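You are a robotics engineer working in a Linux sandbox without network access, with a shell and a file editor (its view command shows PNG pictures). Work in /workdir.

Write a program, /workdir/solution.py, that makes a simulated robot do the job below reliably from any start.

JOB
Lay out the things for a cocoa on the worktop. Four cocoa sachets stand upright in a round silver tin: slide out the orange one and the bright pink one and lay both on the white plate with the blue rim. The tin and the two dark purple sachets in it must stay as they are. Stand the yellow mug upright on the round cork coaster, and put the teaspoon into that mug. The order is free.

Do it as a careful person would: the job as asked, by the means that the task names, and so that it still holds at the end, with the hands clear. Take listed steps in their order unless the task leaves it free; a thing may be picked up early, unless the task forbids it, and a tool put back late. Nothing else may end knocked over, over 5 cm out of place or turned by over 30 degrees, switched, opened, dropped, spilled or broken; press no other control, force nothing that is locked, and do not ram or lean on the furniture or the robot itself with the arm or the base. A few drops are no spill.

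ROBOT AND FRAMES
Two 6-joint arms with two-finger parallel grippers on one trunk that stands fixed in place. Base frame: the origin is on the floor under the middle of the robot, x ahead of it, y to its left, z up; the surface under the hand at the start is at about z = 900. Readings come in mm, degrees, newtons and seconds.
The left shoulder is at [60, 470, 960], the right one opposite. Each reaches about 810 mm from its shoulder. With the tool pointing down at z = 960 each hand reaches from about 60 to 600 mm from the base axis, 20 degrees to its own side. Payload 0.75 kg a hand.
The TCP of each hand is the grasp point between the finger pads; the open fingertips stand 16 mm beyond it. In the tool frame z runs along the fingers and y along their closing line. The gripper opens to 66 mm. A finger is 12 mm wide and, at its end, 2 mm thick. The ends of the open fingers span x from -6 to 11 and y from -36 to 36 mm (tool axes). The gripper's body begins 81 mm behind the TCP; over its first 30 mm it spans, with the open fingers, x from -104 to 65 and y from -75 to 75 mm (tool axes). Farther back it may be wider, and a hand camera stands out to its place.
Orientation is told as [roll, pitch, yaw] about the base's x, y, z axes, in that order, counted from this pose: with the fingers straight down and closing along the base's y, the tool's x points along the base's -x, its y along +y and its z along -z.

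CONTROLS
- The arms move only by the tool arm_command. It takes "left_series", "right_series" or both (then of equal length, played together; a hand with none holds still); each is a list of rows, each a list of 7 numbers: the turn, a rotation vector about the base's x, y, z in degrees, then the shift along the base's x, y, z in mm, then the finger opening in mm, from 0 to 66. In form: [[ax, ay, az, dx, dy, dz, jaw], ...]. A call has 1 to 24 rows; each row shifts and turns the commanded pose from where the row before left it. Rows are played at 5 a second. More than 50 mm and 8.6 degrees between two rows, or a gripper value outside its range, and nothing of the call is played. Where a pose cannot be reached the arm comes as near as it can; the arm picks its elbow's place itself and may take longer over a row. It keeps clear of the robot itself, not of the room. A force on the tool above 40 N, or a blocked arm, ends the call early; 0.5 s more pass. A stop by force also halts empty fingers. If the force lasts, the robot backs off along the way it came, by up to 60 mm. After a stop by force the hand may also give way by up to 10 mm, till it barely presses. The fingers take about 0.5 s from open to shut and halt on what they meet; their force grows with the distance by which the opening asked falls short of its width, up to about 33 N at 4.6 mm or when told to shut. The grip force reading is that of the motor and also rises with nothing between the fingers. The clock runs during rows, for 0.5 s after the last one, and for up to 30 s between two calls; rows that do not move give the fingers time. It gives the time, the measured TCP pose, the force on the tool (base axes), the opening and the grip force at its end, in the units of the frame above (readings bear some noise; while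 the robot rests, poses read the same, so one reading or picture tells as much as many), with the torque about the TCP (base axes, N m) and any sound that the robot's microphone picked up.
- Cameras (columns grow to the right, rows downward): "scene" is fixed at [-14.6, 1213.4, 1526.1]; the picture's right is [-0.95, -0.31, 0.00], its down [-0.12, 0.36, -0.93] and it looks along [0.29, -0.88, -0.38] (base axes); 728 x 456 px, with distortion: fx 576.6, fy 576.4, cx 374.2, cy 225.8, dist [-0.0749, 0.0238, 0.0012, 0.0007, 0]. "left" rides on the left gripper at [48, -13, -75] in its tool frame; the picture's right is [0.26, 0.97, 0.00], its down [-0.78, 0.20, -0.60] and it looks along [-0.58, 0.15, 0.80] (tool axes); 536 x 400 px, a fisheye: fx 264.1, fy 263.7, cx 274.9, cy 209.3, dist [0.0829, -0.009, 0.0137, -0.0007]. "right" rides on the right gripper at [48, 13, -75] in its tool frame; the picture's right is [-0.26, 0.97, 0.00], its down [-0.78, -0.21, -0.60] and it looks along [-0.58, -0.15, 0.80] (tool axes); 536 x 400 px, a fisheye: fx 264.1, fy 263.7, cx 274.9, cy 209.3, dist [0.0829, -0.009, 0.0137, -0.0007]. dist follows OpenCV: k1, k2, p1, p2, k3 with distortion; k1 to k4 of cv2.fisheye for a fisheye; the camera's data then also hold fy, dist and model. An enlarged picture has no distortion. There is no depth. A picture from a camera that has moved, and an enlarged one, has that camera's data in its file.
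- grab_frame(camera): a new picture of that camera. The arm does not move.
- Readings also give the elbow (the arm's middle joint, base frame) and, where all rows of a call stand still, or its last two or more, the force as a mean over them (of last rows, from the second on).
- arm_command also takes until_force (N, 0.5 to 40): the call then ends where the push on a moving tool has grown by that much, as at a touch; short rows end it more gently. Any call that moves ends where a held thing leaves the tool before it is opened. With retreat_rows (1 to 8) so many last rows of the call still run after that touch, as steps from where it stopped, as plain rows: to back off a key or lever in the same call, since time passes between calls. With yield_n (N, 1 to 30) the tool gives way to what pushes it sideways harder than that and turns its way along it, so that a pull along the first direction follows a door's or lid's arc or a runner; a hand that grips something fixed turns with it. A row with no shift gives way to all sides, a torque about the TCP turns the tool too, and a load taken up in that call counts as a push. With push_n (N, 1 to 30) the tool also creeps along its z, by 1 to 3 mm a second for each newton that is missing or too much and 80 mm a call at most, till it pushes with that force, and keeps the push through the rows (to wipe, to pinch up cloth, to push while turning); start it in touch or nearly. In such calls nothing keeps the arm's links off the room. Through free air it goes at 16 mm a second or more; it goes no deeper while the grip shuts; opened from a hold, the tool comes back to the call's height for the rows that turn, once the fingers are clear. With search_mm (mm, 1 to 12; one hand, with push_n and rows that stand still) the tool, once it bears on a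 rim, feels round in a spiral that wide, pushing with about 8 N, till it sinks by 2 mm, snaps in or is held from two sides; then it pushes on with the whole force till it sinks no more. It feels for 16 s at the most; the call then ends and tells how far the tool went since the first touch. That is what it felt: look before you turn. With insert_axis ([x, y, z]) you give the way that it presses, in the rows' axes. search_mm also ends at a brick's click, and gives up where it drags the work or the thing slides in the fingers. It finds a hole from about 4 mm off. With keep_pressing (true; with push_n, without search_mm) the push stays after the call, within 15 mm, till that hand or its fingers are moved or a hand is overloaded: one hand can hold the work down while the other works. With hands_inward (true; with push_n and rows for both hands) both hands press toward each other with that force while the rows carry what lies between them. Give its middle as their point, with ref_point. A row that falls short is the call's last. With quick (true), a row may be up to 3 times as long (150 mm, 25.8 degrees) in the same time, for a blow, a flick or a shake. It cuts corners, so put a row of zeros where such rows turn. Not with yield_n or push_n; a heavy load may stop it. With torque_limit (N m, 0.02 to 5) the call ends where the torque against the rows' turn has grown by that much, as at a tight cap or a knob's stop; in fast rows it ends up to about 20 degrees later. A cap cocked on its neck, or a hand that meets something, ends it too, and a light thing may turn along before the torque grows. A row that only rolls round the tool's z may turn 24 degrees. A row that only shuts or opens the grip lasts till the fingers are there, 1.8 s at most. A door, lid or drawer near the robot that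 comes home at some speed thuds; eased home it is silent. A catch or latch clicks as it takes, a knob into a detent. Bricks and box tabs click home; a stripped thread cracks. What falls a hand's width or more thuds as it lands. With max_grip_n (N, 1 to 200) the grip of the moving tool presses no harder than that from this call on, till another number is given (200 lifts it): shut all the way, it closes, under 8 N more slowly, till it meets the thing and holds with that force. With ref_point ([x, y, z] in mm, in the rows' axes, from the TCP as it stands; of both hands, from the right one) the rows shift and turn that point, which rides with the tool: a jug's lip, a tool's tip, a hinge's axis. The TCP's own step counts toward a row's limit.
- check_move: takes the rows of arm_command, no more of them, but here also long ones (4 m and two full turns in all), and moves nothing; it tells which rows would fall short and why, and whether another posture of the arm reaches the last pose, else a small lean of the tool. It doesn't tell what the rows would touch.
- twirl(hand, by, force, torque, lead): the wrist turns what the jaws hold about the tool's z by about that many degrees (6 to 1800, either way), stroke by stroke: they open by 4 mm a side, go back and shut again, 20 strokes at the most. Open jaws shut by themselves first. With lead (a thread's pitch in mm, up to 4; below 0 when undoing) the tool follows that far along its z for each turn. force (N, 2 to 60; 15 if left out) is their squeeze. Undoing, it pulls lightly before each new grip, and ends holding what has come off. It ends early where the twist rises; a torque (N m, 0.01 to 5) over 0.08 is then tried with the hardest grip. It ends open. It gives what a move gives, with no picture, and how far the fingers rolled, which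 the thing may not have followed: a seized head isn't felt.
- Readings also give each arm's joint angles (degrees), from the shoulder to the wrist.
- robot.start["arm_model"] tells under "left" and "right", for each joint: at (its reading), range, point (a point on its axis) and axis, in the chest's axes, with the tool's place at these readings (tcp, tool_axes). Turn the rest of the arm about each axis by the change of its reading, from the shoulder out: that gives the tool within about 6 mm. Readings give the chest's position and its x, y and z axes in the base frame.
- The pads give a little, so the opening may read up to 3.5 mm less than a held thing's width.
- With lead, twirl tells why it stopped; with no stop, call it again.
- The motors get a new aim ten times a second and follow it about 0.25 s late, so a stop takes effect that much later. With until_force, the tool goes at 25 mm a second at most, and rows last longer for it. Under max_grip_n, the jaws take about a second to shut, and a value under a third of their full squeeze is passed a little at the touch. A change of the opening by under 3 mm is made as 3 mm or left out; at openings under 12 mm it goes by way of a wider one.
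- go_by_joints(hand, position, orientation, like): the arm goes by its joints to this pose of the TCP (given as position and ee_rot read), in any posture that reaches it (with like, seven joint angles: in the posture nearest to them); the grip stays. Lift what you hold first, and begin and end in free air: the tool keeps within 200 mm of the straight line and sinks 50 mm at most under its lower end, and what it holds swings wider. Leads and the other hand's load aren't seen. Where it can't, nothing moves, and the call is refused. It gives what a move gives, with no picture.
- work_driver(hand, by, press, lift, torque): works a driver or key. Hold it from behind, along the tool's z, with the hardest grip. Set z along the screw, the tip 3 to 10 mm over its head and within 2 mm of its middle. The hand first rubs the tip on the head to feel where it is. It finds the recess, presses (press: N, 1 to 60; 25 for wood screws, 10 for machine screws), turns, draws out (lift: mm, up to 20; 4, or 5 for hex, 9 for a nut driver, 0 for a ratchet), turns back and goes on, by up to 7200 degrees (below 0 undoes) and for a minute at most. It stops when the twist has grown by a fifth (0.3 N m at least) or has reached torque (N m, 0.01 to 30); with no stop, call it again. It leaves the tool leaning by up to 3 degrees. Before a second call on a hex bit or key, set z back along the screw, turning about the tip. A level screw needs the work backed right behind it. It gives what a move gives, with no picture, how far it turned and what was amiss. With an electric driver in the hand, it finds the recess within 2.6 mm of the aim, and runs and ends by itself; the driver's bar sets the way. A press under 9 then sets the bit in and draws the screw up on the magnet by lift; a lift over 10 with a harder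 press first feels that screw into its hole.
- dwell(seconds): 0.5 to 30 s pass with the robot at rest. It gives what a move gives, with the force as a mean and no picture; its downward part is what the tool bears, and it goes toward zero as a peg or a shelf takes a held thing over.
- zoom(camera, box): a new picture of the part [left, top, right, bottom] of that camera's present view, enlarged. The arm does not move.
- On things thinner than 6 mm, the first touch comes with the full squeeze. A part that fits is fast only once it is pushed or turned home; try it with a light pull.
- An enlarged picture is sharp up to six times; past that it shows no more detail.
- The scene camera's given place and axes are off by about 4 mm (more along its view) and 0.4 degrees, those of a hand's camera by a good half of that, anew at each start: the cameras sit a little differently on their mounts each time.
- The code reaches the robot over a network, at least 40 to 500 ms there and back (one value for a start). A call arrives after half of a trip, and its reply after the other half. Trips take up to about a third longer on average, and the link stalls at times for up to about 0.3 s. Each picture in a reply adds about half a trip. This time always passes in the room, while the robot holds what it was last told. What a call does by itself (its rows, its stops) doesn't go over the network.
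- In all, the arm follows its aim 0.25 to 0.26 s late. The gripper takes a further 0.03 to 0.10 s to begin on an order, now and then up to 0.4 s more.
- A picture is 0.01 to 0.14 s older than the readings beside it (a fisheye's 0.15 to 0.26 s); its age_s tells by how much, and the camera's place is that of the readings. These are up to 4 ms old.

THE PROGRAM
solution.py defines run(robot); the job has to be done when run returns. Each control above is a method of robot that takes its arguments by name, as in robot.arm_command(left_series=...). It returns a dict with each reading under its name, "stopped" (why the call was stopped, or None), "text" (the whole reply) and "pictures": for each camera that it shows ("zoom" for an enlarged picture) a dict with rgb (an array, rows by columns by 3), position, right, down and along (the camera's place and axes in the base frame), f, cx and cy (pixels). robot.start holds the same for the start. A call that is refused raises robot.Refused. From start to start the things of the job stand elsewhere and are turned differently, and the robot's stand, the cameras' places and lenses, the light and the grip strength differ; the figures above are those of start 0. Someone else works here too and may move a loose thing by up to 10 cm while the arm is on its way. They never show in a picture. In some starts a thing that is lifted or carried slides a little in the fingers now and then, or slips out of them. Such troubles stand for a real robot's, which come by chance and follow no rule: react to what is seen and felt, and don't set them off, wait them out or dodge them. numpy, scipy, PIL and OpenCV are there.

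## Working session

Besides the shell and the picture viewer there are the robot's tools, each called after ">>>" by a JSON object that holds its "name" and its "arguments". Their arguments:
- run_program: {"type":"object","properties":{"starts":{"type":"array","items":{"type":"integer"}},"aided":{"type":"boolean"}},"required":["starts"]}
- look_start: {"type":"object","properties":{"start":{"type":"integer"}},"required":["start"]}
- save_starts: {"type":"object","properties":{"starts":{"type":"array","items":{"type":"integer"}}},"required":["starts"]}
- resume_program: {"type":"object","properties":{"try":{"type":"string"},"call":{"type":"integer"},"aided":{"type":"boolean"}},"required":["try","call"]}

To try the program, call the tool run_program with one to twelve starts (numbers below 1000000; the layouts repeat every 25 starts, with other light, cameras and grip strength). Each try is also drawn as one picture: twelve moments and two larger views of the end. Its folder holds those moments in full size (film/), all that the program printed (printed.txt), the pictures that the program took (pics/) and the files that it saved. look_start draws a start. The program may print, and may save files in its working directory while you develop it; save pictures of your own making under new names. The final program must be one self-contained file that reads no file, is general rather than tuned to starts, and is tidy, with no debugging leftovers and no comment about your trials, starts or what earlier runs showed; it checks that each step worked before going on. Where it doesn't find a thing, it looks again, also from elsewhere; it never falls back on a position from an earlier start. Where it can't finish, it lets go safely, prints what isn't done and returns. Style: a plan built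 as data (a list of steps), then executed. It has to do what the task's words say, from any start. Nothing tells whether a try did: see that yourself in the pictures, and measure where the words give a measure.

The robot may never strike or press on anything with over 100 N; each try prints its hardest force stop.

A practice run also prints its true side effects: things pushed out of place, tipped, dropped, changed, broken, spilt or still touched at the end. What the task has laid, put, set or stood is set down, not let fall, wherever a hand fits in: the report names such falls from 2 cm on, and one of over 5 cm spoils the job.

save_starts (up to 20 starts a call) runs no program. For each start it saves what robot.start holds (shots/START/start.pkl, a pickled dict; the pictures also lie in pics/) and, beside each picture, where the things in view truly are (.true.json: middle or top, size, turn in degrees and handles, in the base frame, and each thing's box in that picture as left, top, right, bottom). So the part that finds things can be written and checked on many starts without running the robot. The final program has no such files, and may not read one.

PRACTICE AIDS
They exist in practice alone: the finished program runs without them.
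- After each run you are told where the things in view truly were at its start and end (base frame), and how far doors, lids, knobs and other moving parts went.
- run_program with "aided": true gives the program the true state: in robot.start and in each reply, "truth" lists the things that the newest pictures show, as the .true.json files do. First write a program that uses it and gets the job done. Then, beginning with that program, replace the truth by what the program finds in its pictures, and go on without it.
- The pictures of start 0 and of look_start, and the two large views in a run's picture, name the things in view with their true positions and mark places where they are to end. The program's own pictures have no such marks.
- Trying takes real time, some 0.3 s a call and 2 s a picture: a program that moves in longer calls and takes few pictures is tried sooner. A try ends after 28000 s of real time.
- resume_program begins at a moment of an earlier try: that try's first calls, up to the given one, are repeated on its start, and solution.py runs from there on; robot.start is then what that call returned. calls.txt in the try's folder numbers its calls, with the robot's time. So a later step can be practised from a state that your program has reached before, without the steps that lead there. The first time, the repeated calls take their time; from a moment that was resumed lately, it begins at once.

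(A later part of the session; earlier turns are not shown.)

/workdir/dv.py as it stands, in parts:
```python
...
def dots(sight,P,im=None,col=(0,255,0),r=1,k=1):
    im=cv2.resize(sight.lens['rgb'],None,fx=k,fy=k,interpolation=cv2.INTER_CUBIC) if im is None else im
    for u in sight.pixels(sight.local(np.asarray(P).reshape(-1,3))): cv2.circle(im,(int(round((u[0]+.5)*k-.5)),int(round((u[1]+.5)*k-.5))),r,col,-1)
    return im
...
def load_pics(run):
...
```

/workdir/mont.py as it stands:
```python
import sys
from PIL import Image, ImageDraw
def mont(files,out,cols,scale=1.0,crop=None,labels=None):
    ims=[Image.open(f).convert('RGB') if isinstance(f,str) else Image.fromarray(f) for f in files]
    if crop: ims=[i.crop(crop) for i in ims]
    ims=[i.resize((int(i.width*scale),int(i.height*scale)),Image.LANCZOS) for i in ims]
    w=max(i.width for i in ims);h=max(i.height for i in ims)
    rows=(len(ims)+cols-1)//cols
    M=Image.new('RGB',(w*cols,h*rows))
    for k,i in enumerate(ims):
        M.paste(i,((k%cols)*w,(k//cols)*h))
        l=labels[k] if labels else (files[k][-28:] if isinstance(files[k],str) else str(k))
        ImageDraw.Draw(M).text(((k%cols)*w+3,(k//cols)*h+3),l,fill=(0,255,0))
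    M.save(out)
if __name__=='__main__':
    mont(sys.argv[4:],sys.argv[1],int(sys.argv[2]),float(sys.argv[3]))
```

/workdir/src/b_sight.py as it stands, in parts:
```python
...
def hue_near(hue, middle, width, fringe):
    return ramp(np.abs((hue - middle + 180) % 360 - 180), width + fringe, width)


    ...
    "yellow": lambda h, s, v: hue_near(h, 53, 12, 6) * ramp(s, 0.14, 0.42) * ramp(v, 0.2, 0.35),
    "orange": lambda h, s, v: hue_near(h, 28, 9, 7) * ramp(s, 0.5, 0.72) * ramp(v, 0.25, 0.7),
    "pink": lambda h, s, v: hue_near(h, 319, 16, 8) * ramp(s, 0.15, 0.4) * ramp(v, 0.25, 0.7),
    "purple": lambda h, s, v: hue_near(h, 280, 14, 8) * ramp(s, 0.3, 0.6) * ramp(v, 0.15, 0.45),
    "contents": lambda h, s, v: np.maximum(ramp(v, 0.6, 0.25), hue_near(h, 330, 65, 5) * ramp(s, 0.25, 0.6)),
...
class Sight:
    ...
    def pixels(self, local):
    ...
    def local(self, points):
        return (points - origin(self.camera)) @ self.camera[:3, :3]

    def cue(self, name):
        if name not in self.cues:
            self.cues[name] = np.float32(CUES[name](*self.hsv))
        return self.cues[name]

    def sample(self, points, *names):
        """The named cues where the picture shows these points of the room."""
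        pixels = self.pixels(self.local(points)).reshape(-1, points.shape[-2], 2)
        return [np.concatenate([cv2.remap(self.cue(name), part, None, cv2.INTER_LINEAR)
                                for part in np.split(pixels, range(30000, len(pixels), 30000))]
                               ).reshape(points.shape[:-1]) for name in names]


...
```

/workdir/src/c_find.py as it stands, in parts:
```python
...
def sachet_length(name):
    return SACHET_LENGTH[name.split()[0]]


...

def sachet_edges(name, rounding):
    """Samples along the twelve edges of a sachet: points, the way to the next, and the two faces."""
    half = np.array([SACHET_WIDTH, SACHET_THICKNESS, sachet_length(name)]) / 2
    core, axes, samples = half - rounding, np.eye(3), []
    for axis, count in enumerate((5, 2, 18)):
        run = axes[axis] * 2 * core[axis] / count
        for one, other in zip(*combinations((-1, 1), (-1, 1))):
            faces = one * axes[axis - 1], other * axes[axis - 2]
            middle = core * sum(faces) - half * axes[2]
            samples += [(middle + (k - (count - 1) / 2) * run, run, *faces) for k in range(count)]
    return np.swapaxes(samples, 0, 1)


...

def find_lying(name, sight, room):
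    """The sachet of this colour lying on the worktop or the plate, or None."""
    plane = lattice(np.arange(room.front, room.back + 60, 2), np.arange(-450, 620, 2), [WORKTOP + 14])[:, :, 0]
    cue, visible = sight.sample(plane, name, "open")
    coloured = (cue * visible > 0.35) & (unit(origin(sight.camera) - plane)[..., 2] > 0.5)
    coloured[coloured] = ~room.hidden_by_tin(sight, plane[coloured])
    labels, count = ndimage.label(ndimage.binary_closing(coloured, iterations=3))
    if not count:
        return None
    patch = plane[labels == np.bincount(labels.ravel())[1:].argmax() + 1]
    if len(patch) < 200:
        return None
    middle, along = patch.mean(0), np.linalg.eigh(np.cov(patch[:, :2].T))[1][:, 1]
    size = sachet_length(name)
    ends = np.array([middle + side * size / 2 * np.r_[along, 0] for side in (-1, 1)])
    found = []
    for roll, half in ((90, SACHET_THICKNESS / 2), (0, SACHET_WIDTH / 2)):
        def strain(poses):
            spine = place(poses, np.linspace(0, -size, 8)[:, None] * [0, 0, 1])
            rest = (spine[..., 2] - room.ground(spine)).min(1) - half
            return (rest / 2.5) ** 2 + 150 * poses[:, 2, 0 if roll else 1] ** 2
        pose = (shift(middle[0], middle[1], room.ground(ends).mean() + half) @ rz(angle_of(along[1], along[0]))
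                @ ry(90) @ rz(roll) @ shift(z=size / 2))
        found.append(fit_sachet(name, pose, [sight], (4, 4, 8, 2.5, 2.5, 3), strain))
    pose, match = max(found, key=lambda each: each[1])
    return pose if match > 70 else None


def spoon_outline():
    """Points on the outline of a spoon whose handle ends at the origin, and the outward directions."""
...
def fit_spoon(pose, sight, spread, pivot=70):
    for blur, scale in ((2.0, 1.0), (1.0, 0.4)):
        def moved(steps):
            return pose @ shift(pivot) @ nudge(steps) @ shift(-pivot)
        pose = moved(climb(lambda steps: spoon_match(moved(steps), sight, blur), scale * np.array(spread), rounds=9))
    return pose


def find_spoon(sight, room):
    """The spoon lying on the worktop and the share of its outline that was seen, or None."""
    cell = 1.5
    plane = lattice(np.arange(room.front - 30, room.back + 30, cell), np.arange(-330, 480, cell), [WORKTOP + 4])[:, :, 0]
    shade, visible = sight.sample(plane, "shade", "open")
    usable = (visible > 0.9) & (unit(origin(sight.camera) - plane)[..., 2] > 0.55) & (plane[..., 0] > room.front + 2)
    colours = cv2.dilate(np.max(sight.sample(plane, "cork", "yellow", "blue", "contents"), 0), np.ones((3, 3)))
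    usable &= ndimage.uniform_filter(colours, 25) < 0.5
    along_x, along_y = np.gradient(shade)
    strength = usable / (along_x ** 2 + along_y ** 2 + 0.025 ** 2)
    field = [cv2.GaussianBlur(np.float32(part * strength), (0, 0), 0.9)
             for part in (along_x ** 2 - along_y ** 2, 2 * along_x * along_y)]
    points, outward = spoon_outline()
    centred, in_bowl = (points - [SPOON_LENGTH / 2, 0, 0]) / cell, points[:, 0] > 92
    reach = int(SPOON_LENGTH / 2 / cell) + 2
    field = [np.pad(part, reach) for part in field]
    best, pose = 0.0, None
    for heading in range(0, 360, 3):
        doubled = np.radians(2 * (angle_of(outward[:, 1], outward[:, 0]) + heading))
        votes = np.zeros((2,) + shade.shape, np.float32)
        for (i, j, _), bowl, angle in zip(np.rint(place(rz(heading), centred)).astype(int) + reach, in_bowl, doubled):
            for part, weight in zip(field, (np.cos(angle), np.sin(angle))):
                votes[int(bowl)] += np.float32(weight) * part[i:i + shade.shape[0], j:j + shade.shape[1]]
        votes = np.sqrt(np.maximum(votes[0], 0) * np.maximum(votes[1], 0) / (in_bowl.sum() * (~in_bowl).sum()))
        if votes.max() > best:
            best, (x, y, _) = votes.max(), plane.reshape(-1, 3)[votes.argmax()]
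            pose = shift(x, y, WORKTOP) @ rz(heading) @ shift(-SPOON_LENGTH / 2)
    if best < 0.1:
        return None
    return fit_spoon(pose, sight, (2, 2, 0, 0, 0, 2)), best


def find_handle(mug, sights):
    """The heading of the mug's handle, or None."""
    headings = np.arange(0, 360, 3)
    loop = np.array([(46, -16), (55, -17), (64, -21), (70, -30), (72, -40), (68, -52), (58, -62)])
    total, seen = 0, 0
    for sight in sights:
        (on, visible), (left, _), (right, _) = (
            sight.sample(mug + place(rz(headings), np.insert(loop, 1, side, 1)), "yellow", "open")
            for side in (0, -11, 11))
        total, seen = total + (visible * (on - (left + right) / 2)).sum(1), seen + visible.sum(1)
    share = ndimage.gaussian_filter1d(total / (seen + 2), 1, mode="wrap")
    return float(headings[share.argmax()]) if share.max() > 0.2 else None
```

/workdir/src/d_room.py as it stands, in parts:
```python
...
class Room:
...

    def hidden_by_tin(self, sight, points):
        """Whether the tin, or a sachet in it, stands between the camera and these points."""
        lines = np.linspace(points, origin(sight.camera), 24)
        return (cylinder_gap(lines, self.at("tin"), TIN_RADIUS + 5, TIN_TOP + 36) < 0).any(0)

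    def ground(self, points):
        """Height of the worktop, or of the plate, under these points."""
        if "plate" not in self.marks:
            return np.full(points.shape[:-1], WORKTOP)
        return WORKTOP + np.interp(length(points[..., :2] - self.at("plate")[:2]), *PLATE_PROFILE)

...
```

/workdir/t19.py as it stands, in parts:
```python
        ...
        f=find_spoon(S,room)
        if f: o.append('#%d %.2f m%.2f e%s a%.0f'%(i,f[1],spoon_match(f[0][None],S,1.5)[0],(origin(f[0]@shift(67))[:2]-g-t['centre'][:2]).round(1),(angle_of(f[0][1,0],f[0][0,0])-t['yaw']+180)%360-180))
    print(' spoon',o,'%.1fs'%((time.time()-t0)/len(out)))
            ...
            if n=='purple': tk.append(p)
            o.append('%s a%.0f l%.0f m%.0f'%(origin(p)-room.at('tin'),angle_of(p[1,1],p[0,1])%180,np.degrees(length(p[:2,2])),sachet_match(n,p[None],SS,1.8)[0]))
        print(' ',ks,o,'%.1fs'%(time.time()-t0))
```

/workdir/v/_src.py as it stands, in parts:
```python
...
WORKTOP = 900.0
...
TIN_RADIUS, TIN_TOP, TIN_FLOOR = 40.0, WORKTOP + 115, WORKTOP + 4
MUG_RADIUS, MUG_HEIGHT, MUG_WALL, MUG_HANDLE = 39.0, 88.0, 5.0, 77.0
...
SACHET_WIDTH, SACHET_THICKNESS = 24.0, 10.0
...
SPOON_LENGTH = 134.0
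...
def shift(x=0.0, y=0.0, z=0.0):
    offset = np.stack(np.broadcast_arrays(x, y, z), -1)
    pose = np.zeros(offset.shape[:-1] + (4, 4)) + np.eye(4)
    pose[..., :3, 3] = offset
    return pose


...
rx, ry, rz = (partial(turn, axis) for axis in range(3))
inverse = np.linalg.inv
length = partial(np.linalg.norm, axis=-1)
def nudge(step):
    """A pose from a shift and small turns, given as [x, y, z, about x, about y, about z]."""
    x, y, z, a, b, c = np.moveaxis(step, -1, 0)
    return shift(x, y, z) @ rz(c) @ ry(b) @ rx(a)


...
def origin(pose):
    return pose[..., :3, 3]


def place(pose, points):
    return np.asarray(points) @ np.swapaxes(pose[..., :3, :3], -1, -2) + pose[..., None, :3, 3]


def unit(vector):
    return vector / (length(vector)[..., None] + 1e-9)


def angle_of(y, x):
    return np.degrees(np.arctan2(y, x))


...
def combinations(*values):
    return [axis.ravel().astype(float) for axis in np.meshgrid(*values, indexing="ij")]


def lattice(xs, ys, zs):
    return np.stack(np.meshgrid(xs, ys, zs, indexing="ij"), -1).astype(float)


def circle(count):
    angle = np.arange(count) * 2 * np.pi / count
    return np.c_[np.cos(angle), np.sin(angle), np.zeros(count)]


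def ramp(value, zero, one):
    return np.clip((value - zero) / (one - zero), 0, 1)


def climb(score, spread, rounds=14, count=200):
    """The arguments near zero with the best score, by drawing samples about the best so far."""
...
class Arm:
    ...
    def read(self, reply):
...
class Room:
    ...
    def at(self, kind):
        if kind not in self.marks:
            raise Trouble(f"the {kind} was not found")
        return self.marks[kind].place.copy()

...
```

```bash
cd /workdir && python3 - <<'E'
s=open('src/c_find.py').read()
a=s.index('def sachet_edges');b=s.index('def find_lying')
s=s[:a]+'''def sachet_edges(extent, rounding):
    """Samples on the edges of a sachet's top part: points, the way to the next, and the two faces."""
    half = np.array([SACHET_WIDTH, SACHET_THICKNESS, extent]) / 2
    core, axes, samples = half - rounding, np.eye(3), []
    for axis, count in enumerate((6, 3, 12)):
        run = axes[axis] * 2 * core[axis] / count
        for one, other in zip(*combinations((-1, 1), (-1, 1))):
            faces = one * axes[axis - 1], other * axes[axis - 2]
            middle = core * sum(faces) - half * axes[2]
            if sum(faces)[2] >= 0 or extent > 100:
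                samples += [(middle + (k - (count - 1) / 2) * run, run, *faces) for k in range(count)]
    return np.swapaxes(samples, 0, 1)


def sachet_match(name, extent, poses, sights, blur, rounding=2.0):
    """For how many mm the outline of a sachet's top part follows the edge of its colour."""
    points, run, one, other = sachet_edges(extent, rounding)
    colour, total = name.split()[0], 0
    for sight in sights:
        rays = unit(points - origin(inverse(poses) @ sight.camera)[:, None])
        across = np.cross(run, rays)
        on_outline = (rays * one).sum(-1) * (rays * other).sum(-1) < 0
        outward = unit(across) * np.sign((across * (one + other)).sum(-1))[..., None]
        (inner, _), (outer, visible) = (
            sight.sample(place(poses, points + outward * (rounding + side)), colour, "open") for side in (-blur, blur))
        total = total + (on_outline * length(across) * visible * (inner - outer)).sum(1)
        end, visible = sight.sample(place(poses, np.linspace([-9, 0, -1], [9, 0, -1], 5)), colour, "open")
        total = total - 25 * (visible * ramp(end, 0.6, 0.2)).mean(1)
    return total / len(sights)


def fit_sachet(name, extent, pose, sights, spread, strain):
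    """The pose near this one that matches the pictures best, and how well it does."""
    for blur, scale in ((2.2, 1.0), (0.9, 0.4)):
        def score(steps):
            poses = pose @ nudge(steps)
            return sachet_match(name, extent, poses, sights, blur) - strain(poses)
        pose = pose @ nudge(climb(score, scale * np.array(spread), rounds=9, count=160))
    return pose, sachet_match(name, extent, pose[None], sights, 1.8)[0]


def find_standing(name, tin, sights, taken=()):
    """The sachet of this colour among those standing in the tin, or None."""
    size, extent = sachet_length(name), 30
    x, y, heading = combinations(np.arange(-36, 37, 3), np.arange(-36, 37, 3), range(0, 180, 20))
    poses = (shift(tin[0] + x, tin[1] + y, TIN_FLOOR + size) @ rz(heading))[np.hypot(x, y) < 38]
    for other in taken:
        poses = poses[length(origin(poses) - origin(other)) > 20]

    def strain(poses):
        foot = origin(poses @ shift(z=-size))
        lean = length(poses[:, :2, 2])
        return (((foot[:, 2] - TIN_FLOOR) / (3.0 if "purple" in name else 0.7)) ** 2 + 30 * lean
                + np.maximum(length(foot[:, :2] - tin[:2]) - 34, 0) ** 2)

    pose = poses[sachet_match(name, extent, poses, sights, 2.5).argmax()]
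    pose, match = fit_sachet(name, extent, pose, sights, (2.5, 2.5, 2, 4, 4, 12), strain)
    return pose if match > 12 else None


'''+s[b:]
s=s.replace("fit_sachet(name, pose, [sight], (4, 4, 8","fit_sachet(name, size, pose, [sight], (4, 4, 8")
a=s.index('def find_spoon');b=s.index('def find_handle')
s=s[:a]+'''def find_spoon(sight, room):
    """The spoon lying on the worktop and how surely it is one (0 to 1), or None."""
    cell, reach = 1.5, 54
    plane = lattice(np.arange(room.front - 20, room.back + 30, cell), np.arange(-330, 480, cell), [WORKTOP + 4])[:, :, 0]
    shade, pale, visible = sight.sample(plane, "shade", "pale", "open")
    usable = (visible > 0.9) & (unit(origin(sight.camera) - plane)[..., 2] > 0.55) & (plane[..., 0] > room.front + 2)
    along_x, along_y = np.gradient(shade)
    steepness = along_x ** 2 + along_y ** 2
    edges = [cv2.GaussianBlur(np.float32(usable * part / (steepness + 0.025 ** 2)), (0, 0), 0.9)
             for part in (along_x ** 2 - along_y ** 2, 2 * along_x * along_y)]
    calm = np.where(usable, pale * ramp(cv2.blur(steepness, (3, 3)), 0.05 ** 2, 0.02 ** 2), 0.6)
    edges, calm = np.pad(edges, ((0, 0), (reach, reach), (reach, reach))), np.pad(np.float32(calm), reach)
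    points, outward = spoon_outline()
    points, in_bowl = points - [SPOON_LENGTH / 2, 0, 0], points[:, 0] > 92

    def gather(image, offsets, weights):
        return sum(np.float32(weight / len(offsets)) * image[i:i + len(plane), j:j + plane.shape[1]]
                   for (i, j, _), weight in zip(np.rint(offsets / cell).astype(int) + reach, weights))

    best, pose = 0.0, None
    for heading in range(0, 360, 3):
        outline, around = place(rz(heading), points), place(rz(heading), (points + 9 * outward)[::3])
        doubled = np.radians(2 * (angle_of(outward[:, 1], outward[:, 0]) + heading))
        bowl, handle = (np.maximum(gather(edges[0], outline[part], np.cos(doubled[part]))
                                   + gather(edges[1], outline[part], np.sin(doubled[part])), 0)
                        for part in (in_bowl, ~in_bowl))
        votes = np.sqrt(bowl * handle) * gather(calm, around, np.ones(len(around))) ** 2
        if votes.max() > best:
            best, (x, y, _) = votes.max(), plane.reshape(-1, 3)[votes.argmax()]
            pose = shift(x, y, WORKTOP) @ rz(heading) @ shift(-SPOON_LENGTH / 2)
    return (fit_spoon(pose, sight, (2, 2, 0, 0, 0, 2)), best) if best > 0.05 else None


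'''+s[b:]
open('src/c_find.py','w').write(s)
s=open('src/b_sight.py').read()
s=s.replace("ramp(s, 0.3, 0.6) * ramp(v, 0.15, 0.45)","ramp(s, 0.25, 0.5) * ramp(v, 0.22, 0.5)")
open('src/b_sight.py','w').write(s)
E
sed -i 's/sachet_match(n,p\[None\]/sachet_match(n,30,p[None]/' t19.py; sed -i "s/'#%d %.2f m%.2f e%s a%.0f'%(i,f\[1\],spoon_match(f\[0\]\[None\],S,1.5)\[0\],(origin(f\[0\]@shift(67))\[:2\]-g-t\['centre'\]\[:2\]).round(1),/'%.2f e%.0f a%.0f'%(f[1],length(origin(f[0]@shift(67))[:2]-g-t['centre'][:2]),/" t19.py; python3 t19.py | grep -v "^==\|handle"
```

```text
 spoon ['0.29 e145 a152', '0.48 e1 a1', '0.49 e1 a1', '0.20 e76 a32', '0.36 e1 a0', '0.49 e0 a0', '0.41 e0 a0', '0.47 e1 a1', '0.51 e0 a0', '0.19 e291 a116', '0.16 e236 a78'] 0.9s
  [5] ['[-8.8 21.4 29.9] a98 l1 m43', '[-19.8  -4.4  24. ] a22 l0 m31', '[  9.7 -25.6  22.7] a106 l6 m43', '[20.  10.2 26.4] a21 l6 m44'] 0.7s
  [6] ['[-9.4 20.8 29.9] a111 l2 m45', '[-20.2  -6.1  24. ] a23 l0 m35', '[  9.7 -25.5  23.3] a108 l5 m45', '[18.  10.9 28.4] a26 l0 m37'] 0.7s
  [5, 6, 7] ['[-9.1 20.7 29.9] a111 l1 m36', '[-20.   -6.2  23.8] a24 l0 m32', '[  8.6 -21.9  26.9] a111 l0 m40', '[19.5  9.3 26.2] a22 l2 m30'] 1.7s
 spoon ['0.42 e2 a-1', '0.25 e276 a-159', '0.32 e1 a-1', '0.24 e273 a127', '0.37 e184 a-172', '0.20 e204 a48', '0.21 e208 a99', '0.32 e2 a3', '0.49 e1 a-1', '0.18 e368 a100'] 0.9s
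  [5] ['[-9.  21.3 29.9] a99 l2 m47', '[-19.6  -5.1  24. ] a22 l0 m35', '[  7.8 -22.7  25.5] a105 l1 m32', '[19.7 10.4 26.6] a21 l4 m46'] 0.6s
  [6] ['[-9.3 20.4 30.1] a107 l2 m43', '[-21.8  -6.8  24.1] a11 l0 m33', '[  9.7 -26.1  22.5] a107 l4 m42', '[19.4  9.6 26.5] a22 l3 m30'] 0.6s
  [5, 6, 7] ['[-9.  20.6 30. ] a111 l1 m37', '[-19.8  -6.2  23.8] a25 l0 m33', '[  8.  -22.3  26.4] a111 l0 m35', '[19.5  9.5 25.9] a22 l2 m27'] 1.6s
 spoon ['0.17 e361 a111', '0.23 e89 a-121', '0.22 e90 a-108', '0.59 e2 a0', '0.59 e0 a0', '0.26 e2 a-0', '0.25 e1 a1', '0.20 e2 a0', '0.40 e0 a0', '0.28 e194 a-70', '0.18 e293 a-173'] 0.9s
  [5] ['[-7.7 20.8 29.9] a111 l0 m23', None, '[  9.8 -20.9  25.7] a113 l1 m31', '[20.4  8.2 26.9] a20 l1 m26'] 0.6s
  [6] ['[-9. 20. 30.] a106 l3 m28', '[-19.5  -5.5  24. ] a26 l0 m23', '[  9.8 -25.4  23.8] a108 l3 m44', '[20.   8.4 25.6] a20 l2 m30'] 0.6s
  [5, 6, 7] ['[-8.  20.7 29.9] a113 l0 m23', '[-19.4  -5.7  24. ] a26 l0 m17', '[  7.7 -20.2  29.4] a112 l0 m36', '[19.7  9.1 26.4] a18 l0 m24'] 1.6s
 spoon ['0.19 e135 a-34', '0.50 e1 a-0', '0.43 e1 a-1', '0.31 e137 a-148', '0.46 e2 a0', '0.53 e0 a-1', '0.50 e0 a-1', '0.57 e0 a0', '0.60 e1 a0', '0.23 e309 a-76', '0.17 e179 a18'] 1.0s
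  [5] ['[-8.9 20.  30. ] a111 l3 m40', '[-20.8  -6.7  23.8] a10 l3 m30', '[  8.3 -22.6  25. ] a111 l2 m41', '[19.3  8.8 27.4] a23 l0 m39'] 0.7s
  [6] ['[-9.3 19.8 30.2] a109 l3 m43', '[-22.   -6.3  24. ] a13 l1 m30', '[  9.1 -25.2  24.3] a110 l0 m45', '[19.5  9.  26.7] a18 l1 m38'] 0.7s
  [5, 6, 7] ['[-9.2 20.3 30.2] a110 l2 m35', '[-20.2  -5.2  24. ] a26 l0 m29', '[  7.6 -21.   28. ] a110 l0 m41', '[19.8  8.8 26.1] a17 l0 m29'] 1.8s
```

```bash
cd /workdir && cat >> dv.py <<'E'
def crop(S,X,r,size=300,im=None):
    u=S.pixels(S.local(np.array(X,float)));w=r*264/length(X-origin(S.camera));im=S.lens['rgb'] if im is None else im
    M=np.array([[size/2/w,0,size/2-u[0]*size/2/w],[0,size/2/w,size/2-u[1]*size/2/w]])
    return cv2.warpAffine(im,M,(size,size),flags=cv2.INTER_CUBIC)
E
cat > t20.py <<'E'
from dv import *
ims=[];J={s:load_pics(f'006_start{s}') for s in (11,13,14,22)}
for s,k in ((11,0),(13,4),(13,1),(22,3),(14,9)):
    job,out=J[s];S=out[k][1];p,m=find_spoon(S,job.room);ims.append(crop(S,origin(p@shift(67)),130,im=dots(S,place(p,spoon_outline()[0][::2]),r=0)))
for s,k in ((11,6),(13,6),(14,5),(14,6),(22,6)):
    job,out=J[s];S=out[k][1];X=job.room.at('tin')+[0,0,10]
    ims.append(crop(S,X,55,im=np.uint8(np.dstack([S.cue(n) for n in ('orange','pink','purple')])*255)))
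    S.cues.update(h=S.hsv[0],s=S.hsv[1],v=S.hsv[2]);t=job.room.at('tin')
    for nm,c,z in (('orange',(-21,-9),24),('pink',(-9,21),30),('purple',(9,-21),30),('purple',(21,9),24)):
        print(s,nm,[np.median(a).round(2).item() for a in S.sample((t+np.r_[c,z]+2*circle(8))[None],'h','s','v')],end=' ')
    print()
mont(ims,'v/a.png',5,1)
E
python3 t20.py
```

```text
11 orange [34.79999923706055, 0.7300000190734863, 1.0700000524520874] 11 pink [312.6300048828125, 0.36000001430511475, 1.0499999523162842] 11 purple [275.6600036621094, 0.5799999833106995, 0.7099999785423279] 11 purple [290.3699951171875, 0.6000000238418579, 0.8199999928474426] 
13 orange [32.959999084472656, 0.7099999785423279, 1.0199999809265137] 13 pink [311.57000732421875, 0.3499999940395355, 1.0399999618530273] 13 purple [277.7200012207031, 0.5699999928474426, 0.6499999761581421] 13 purple [289.54998779296875, 0.5899999737739563, 0.8199999928474426] 
14 orange [43.150001525878906, 0.6800000071525574, 1.2599999904632568] 14 pink [307.5, 0.30000001192092896, 1.2699999809265137] 14 purple [277.19000244140625, 0.5699999928474426, 1.0099999904632568] 14 purple [289.510009765625, 0.5600000023841858, 1.100000023841858] 
14 orange [40.439998626708984, 0.6700000166893005, 1.149999976158142] 14 pink [307.510009765625, 0.30000001192092896, 1.149999976158142] 14 purple [277.8399963378906, 0.5600000023841858, 0.8899999856948853] 14 purple [289.8399963378906, 0.5299999713897705, 1.0] 
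22 orange [36.16999816894531, 0.6899999976158142, 1.1200000047683716] 22 pink [311.2200012207031, 0.3499999940395355, 1.0800000429153442] 22 purple [275.82000732421875, 0.5699999928474426, 0.8399999737739563] 22 purple [288.989990234375, 0.5899999737739563, 0.8799999952316284] 
```

View /workdir/v/a.png

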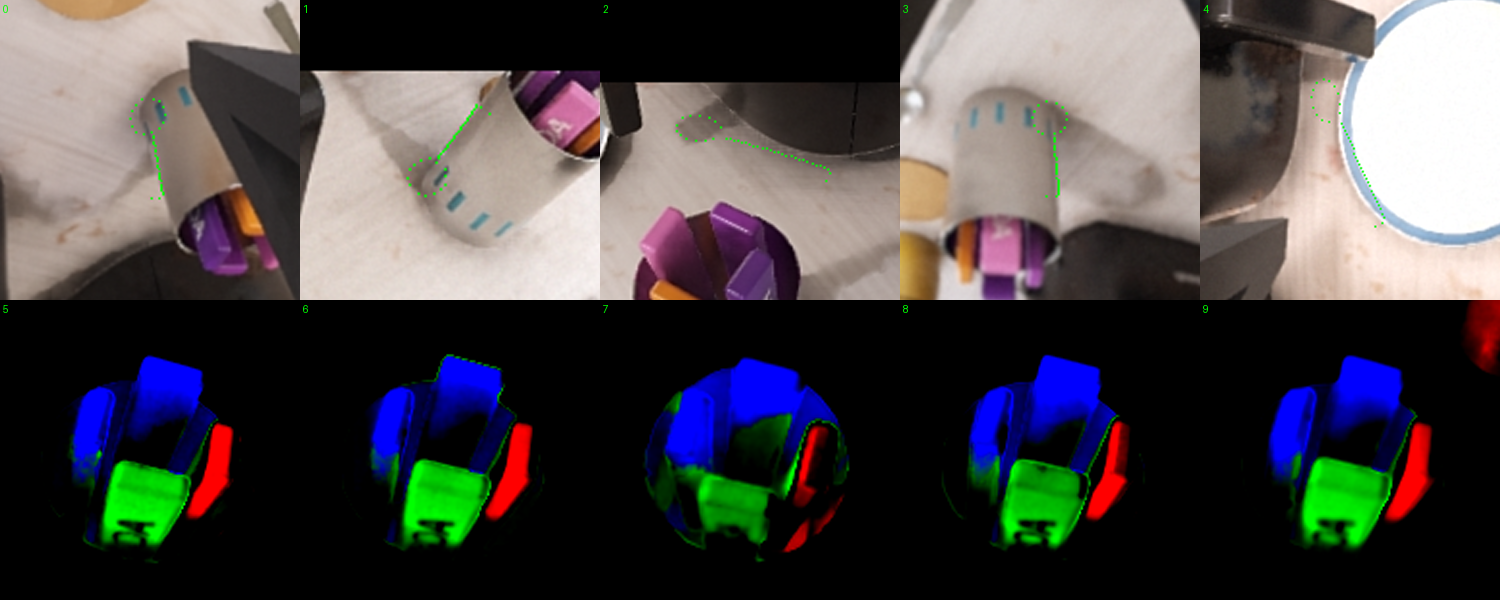

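```bash
cd /workdir && python3 - <<'E'
s=open('src/b_sight.py').read()
s=s.replace("hue_near(h, 28, 9, 7) * ramp(s, 0.5, 0.72) * ramp(v, 0.25, 0.7)","hue_near(h, 32, 14, 6) * ramp(s, 0.44, 0.64) * ramp(v, 0.35, 0.75)")
s=s.replace("hue_near(h, 319, 16, 8) * ramp(s, 0.15, 0.4) * ramp(v, 0.25, 0.7)","hue_near(h, 319, 17, 7) * ramp(s, 0.1, 0.28) * ramp(v, 0.35, 0.75)")
open('src/b_sight.py','w').write(s)
s=open('src/d_room.py').read()
a=s.index('    def hidden_by_tin');b=s.index('    def ground')
s=s[:a]+'''    def in_view(self, sight, points):
        """Whether the camera looks down on these points, with neither the tin nor the mug before them."""
        line = origin(sight.camera) - points
        free = unit(line)[..., 2] > 0.55
        for kind, radius, above in (("tin", TIN_RADIUS + 4, 32), ("mug", MUG_RADIUS + 4, 2)):
            if kind in self.marks:
                offset, run = (self.at(kind) - points)[..., :2], line[..., :2]
                share = np.clip((offset * run).sum(-1) / (length(run) ** 2 + 1e-9),
                                0, (self.at(kind)[2] + above - points[..., 2]) / line[..., 2])
                free &= length(offset - share[..., None] * run) > radius
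        return free

'''+s[b:]
open('src/d_room.py','w').write(s)
s=open('src/c_find.py').read()
s=s.replace('''    coloured = (cue * visible > 0.35) & (unit(origin(sight.camera) - plane)[..., 2] > 0.5)
    coloured[coloured] = ~room.hidden_by_tin(sight, plane[coloured])
''','''    coloured = (cue * visible > 0.35) & room.in_view(sight, plane)
''')
s=s.replace("usable = (visible > 0.9) & (unit(origin(sight.camera) - plane)[..., 2] > 0.55) & (plane[..., 0] > room.front + 2)","usable = (visible > 0.9) & room.in_view(sight, plane) & (plane[..., 0] > room.front + 2)")
s=s.replace('''    points, in_bowl = points - [SPOON_LENGTH / 2, 0, 0], points[:, 0] > 92
''','''    in_bowl, on_left = points[:, 0] > 92, points[:, 1] > 0
    points = points - [SPOON_LENGTH / 2, 0, 0]
''')
a=s.index("        bowl, handle = (np.maximum");b=s.index("        if votes.max() > best:")
s=s[:a]+'''        parts = [np.maximum(gather(edges[0], outline[part], np.cos(doubled[part]))
                            + gather(edges[1], outline[part], np.sin(doubled[part])), 0)
                 for part in (in_bowl & on_left, in_bowl & ~on_left, ~in_bowl & on_left, ~in_bowl & ~on_left)]
        votes = np.sqrt(np.sqrt(np.prod(parts, 0))) * gather(calm, around, np.ones(len(around))) ** 2
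'''+s[b:]
open('src/c_find.py','w').write(s)
E
python3 t19.py | grep -v "^==\|handle\|^  \[5\]"
```

```text
 spoon ['0.16 e219 a173', '0.48 e1 a1', '0.49 e1 a1', '0.19 e299 a68', '0.36 e1 a0', '0.49 e0 a0', '0.41 e0 a0', '0.47 e1 a1', '0.51 e0 a0', '0.17 e291 a116', '0.15 e236 a78'] 1.1s
  [6] ['[-9.3 20.7 29.8] a110 l2 m55', '[-20.6  -6.6  23.9] a25 l0 m36', '[  9.7 -25.5  23.3] a108 l5 m45', '[18.  10.9 28.4] a26 l0 m37'] 0.7s
  [5, 6, 7] ['[-9.4 20.6 29.9] a113 l1 m45', '[-20.4  -6.6  23.8] a25 l0 m35', '[  8.6 -21.9  26.9] a111 l0 m40', '[19.5  9.3 26.2] a22 l2 m30'] 1.8s
 spoon ['0.42 e2 a-1', '0.20 e5 a3', '0.30 e1 a-1', '0.18 e273 a127', '0.21 e6 a-9', '0.19 e201 a-122', '0.20 e208 a99', '0.30 e2 a3', '0.48 e1 a-1', '0.17 e357 a106'] 1.0s
  [6] ['[-9.2 20.4 29.8] a110 l3 m55', '[-21.9  -7.2  24.1] a13 l0 m33', '[  9.7 -26.1  22.5] a107 l4 m42', '[19.4  9.6 26.5] a22 l3 m30'] 0.6s
  [5, 6, 7] ['[-9.2 20.6 29.8] a113 l2 m47', '[-20.1  -6.9  23.9] a26 l0 m35', '[  8.  -22.3  26.4] a111 l0 m35', '[19.5  9.5 25.9] a22 l2 m27'] 1.9s
 spoon ['0.12 e273 a-138', '0.21 e134 a-52', '0.15 e141 a-6', '0.59 e2 a0', '0.58 e0 a0', '0.26 e2 a-0', '0.24 e1 a1', '0.20 e2 a0', '0.39 e0 a0', '0.24 e223 a-45', '0.12 e287 a-84'] 1.1s
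  [6] ['[-9.4 20.1 29.9] a109 l4 m49', '[-21.6  -7.3  23.6] a13 l5 m47', '[  9.8 -25.4  23.8] a108 l3 m44', '[20.   8.4 25.6] a20 l2 m30'] 0.6s
  [5, 6, 7] ['[-9.2 20.6 30. ] a111 l2 m37', '[-19.5  -6.7  23.9] a26 l1 m31', '[  7.7 -20.2  29.4] a112 l0 m36', '[19.7  9.1 26.4] a18 l0 m24'] 1.8s
 spoon ['0.13 e208 a68', '0.47 e1 a-0', '0.41 e1 a-1', '0.21 e2 a1', '0.42 e2 a0', '0.53 e0 a-1', '0.49 e0 a-1', '0.57 e0 a0', '0.60 e1 a0', '0.22 e309 a-76', '0.12 e190 a171'] 1.1s
  [6] ['[-9.4 20.1 30.2] a111 l3 m55', '[-22.3  -7.3  24.1] a17 l0 m31', '[  9.1 -25.2  24.3] a110 l0 m45', '[19.5  9.  26.7] a18 l1 m38'] 0.7s
  [5, 6, 7] ['[-9.7 20.2 30. ] a115 l3 m44', '[-20.7  -6.1  24. ] a27 l0 m33', '[  7.6 -21.   28. ] a110 l0 m41', '[19.8  8.8 26.1] a17 l0 m29'] 1.9s
```

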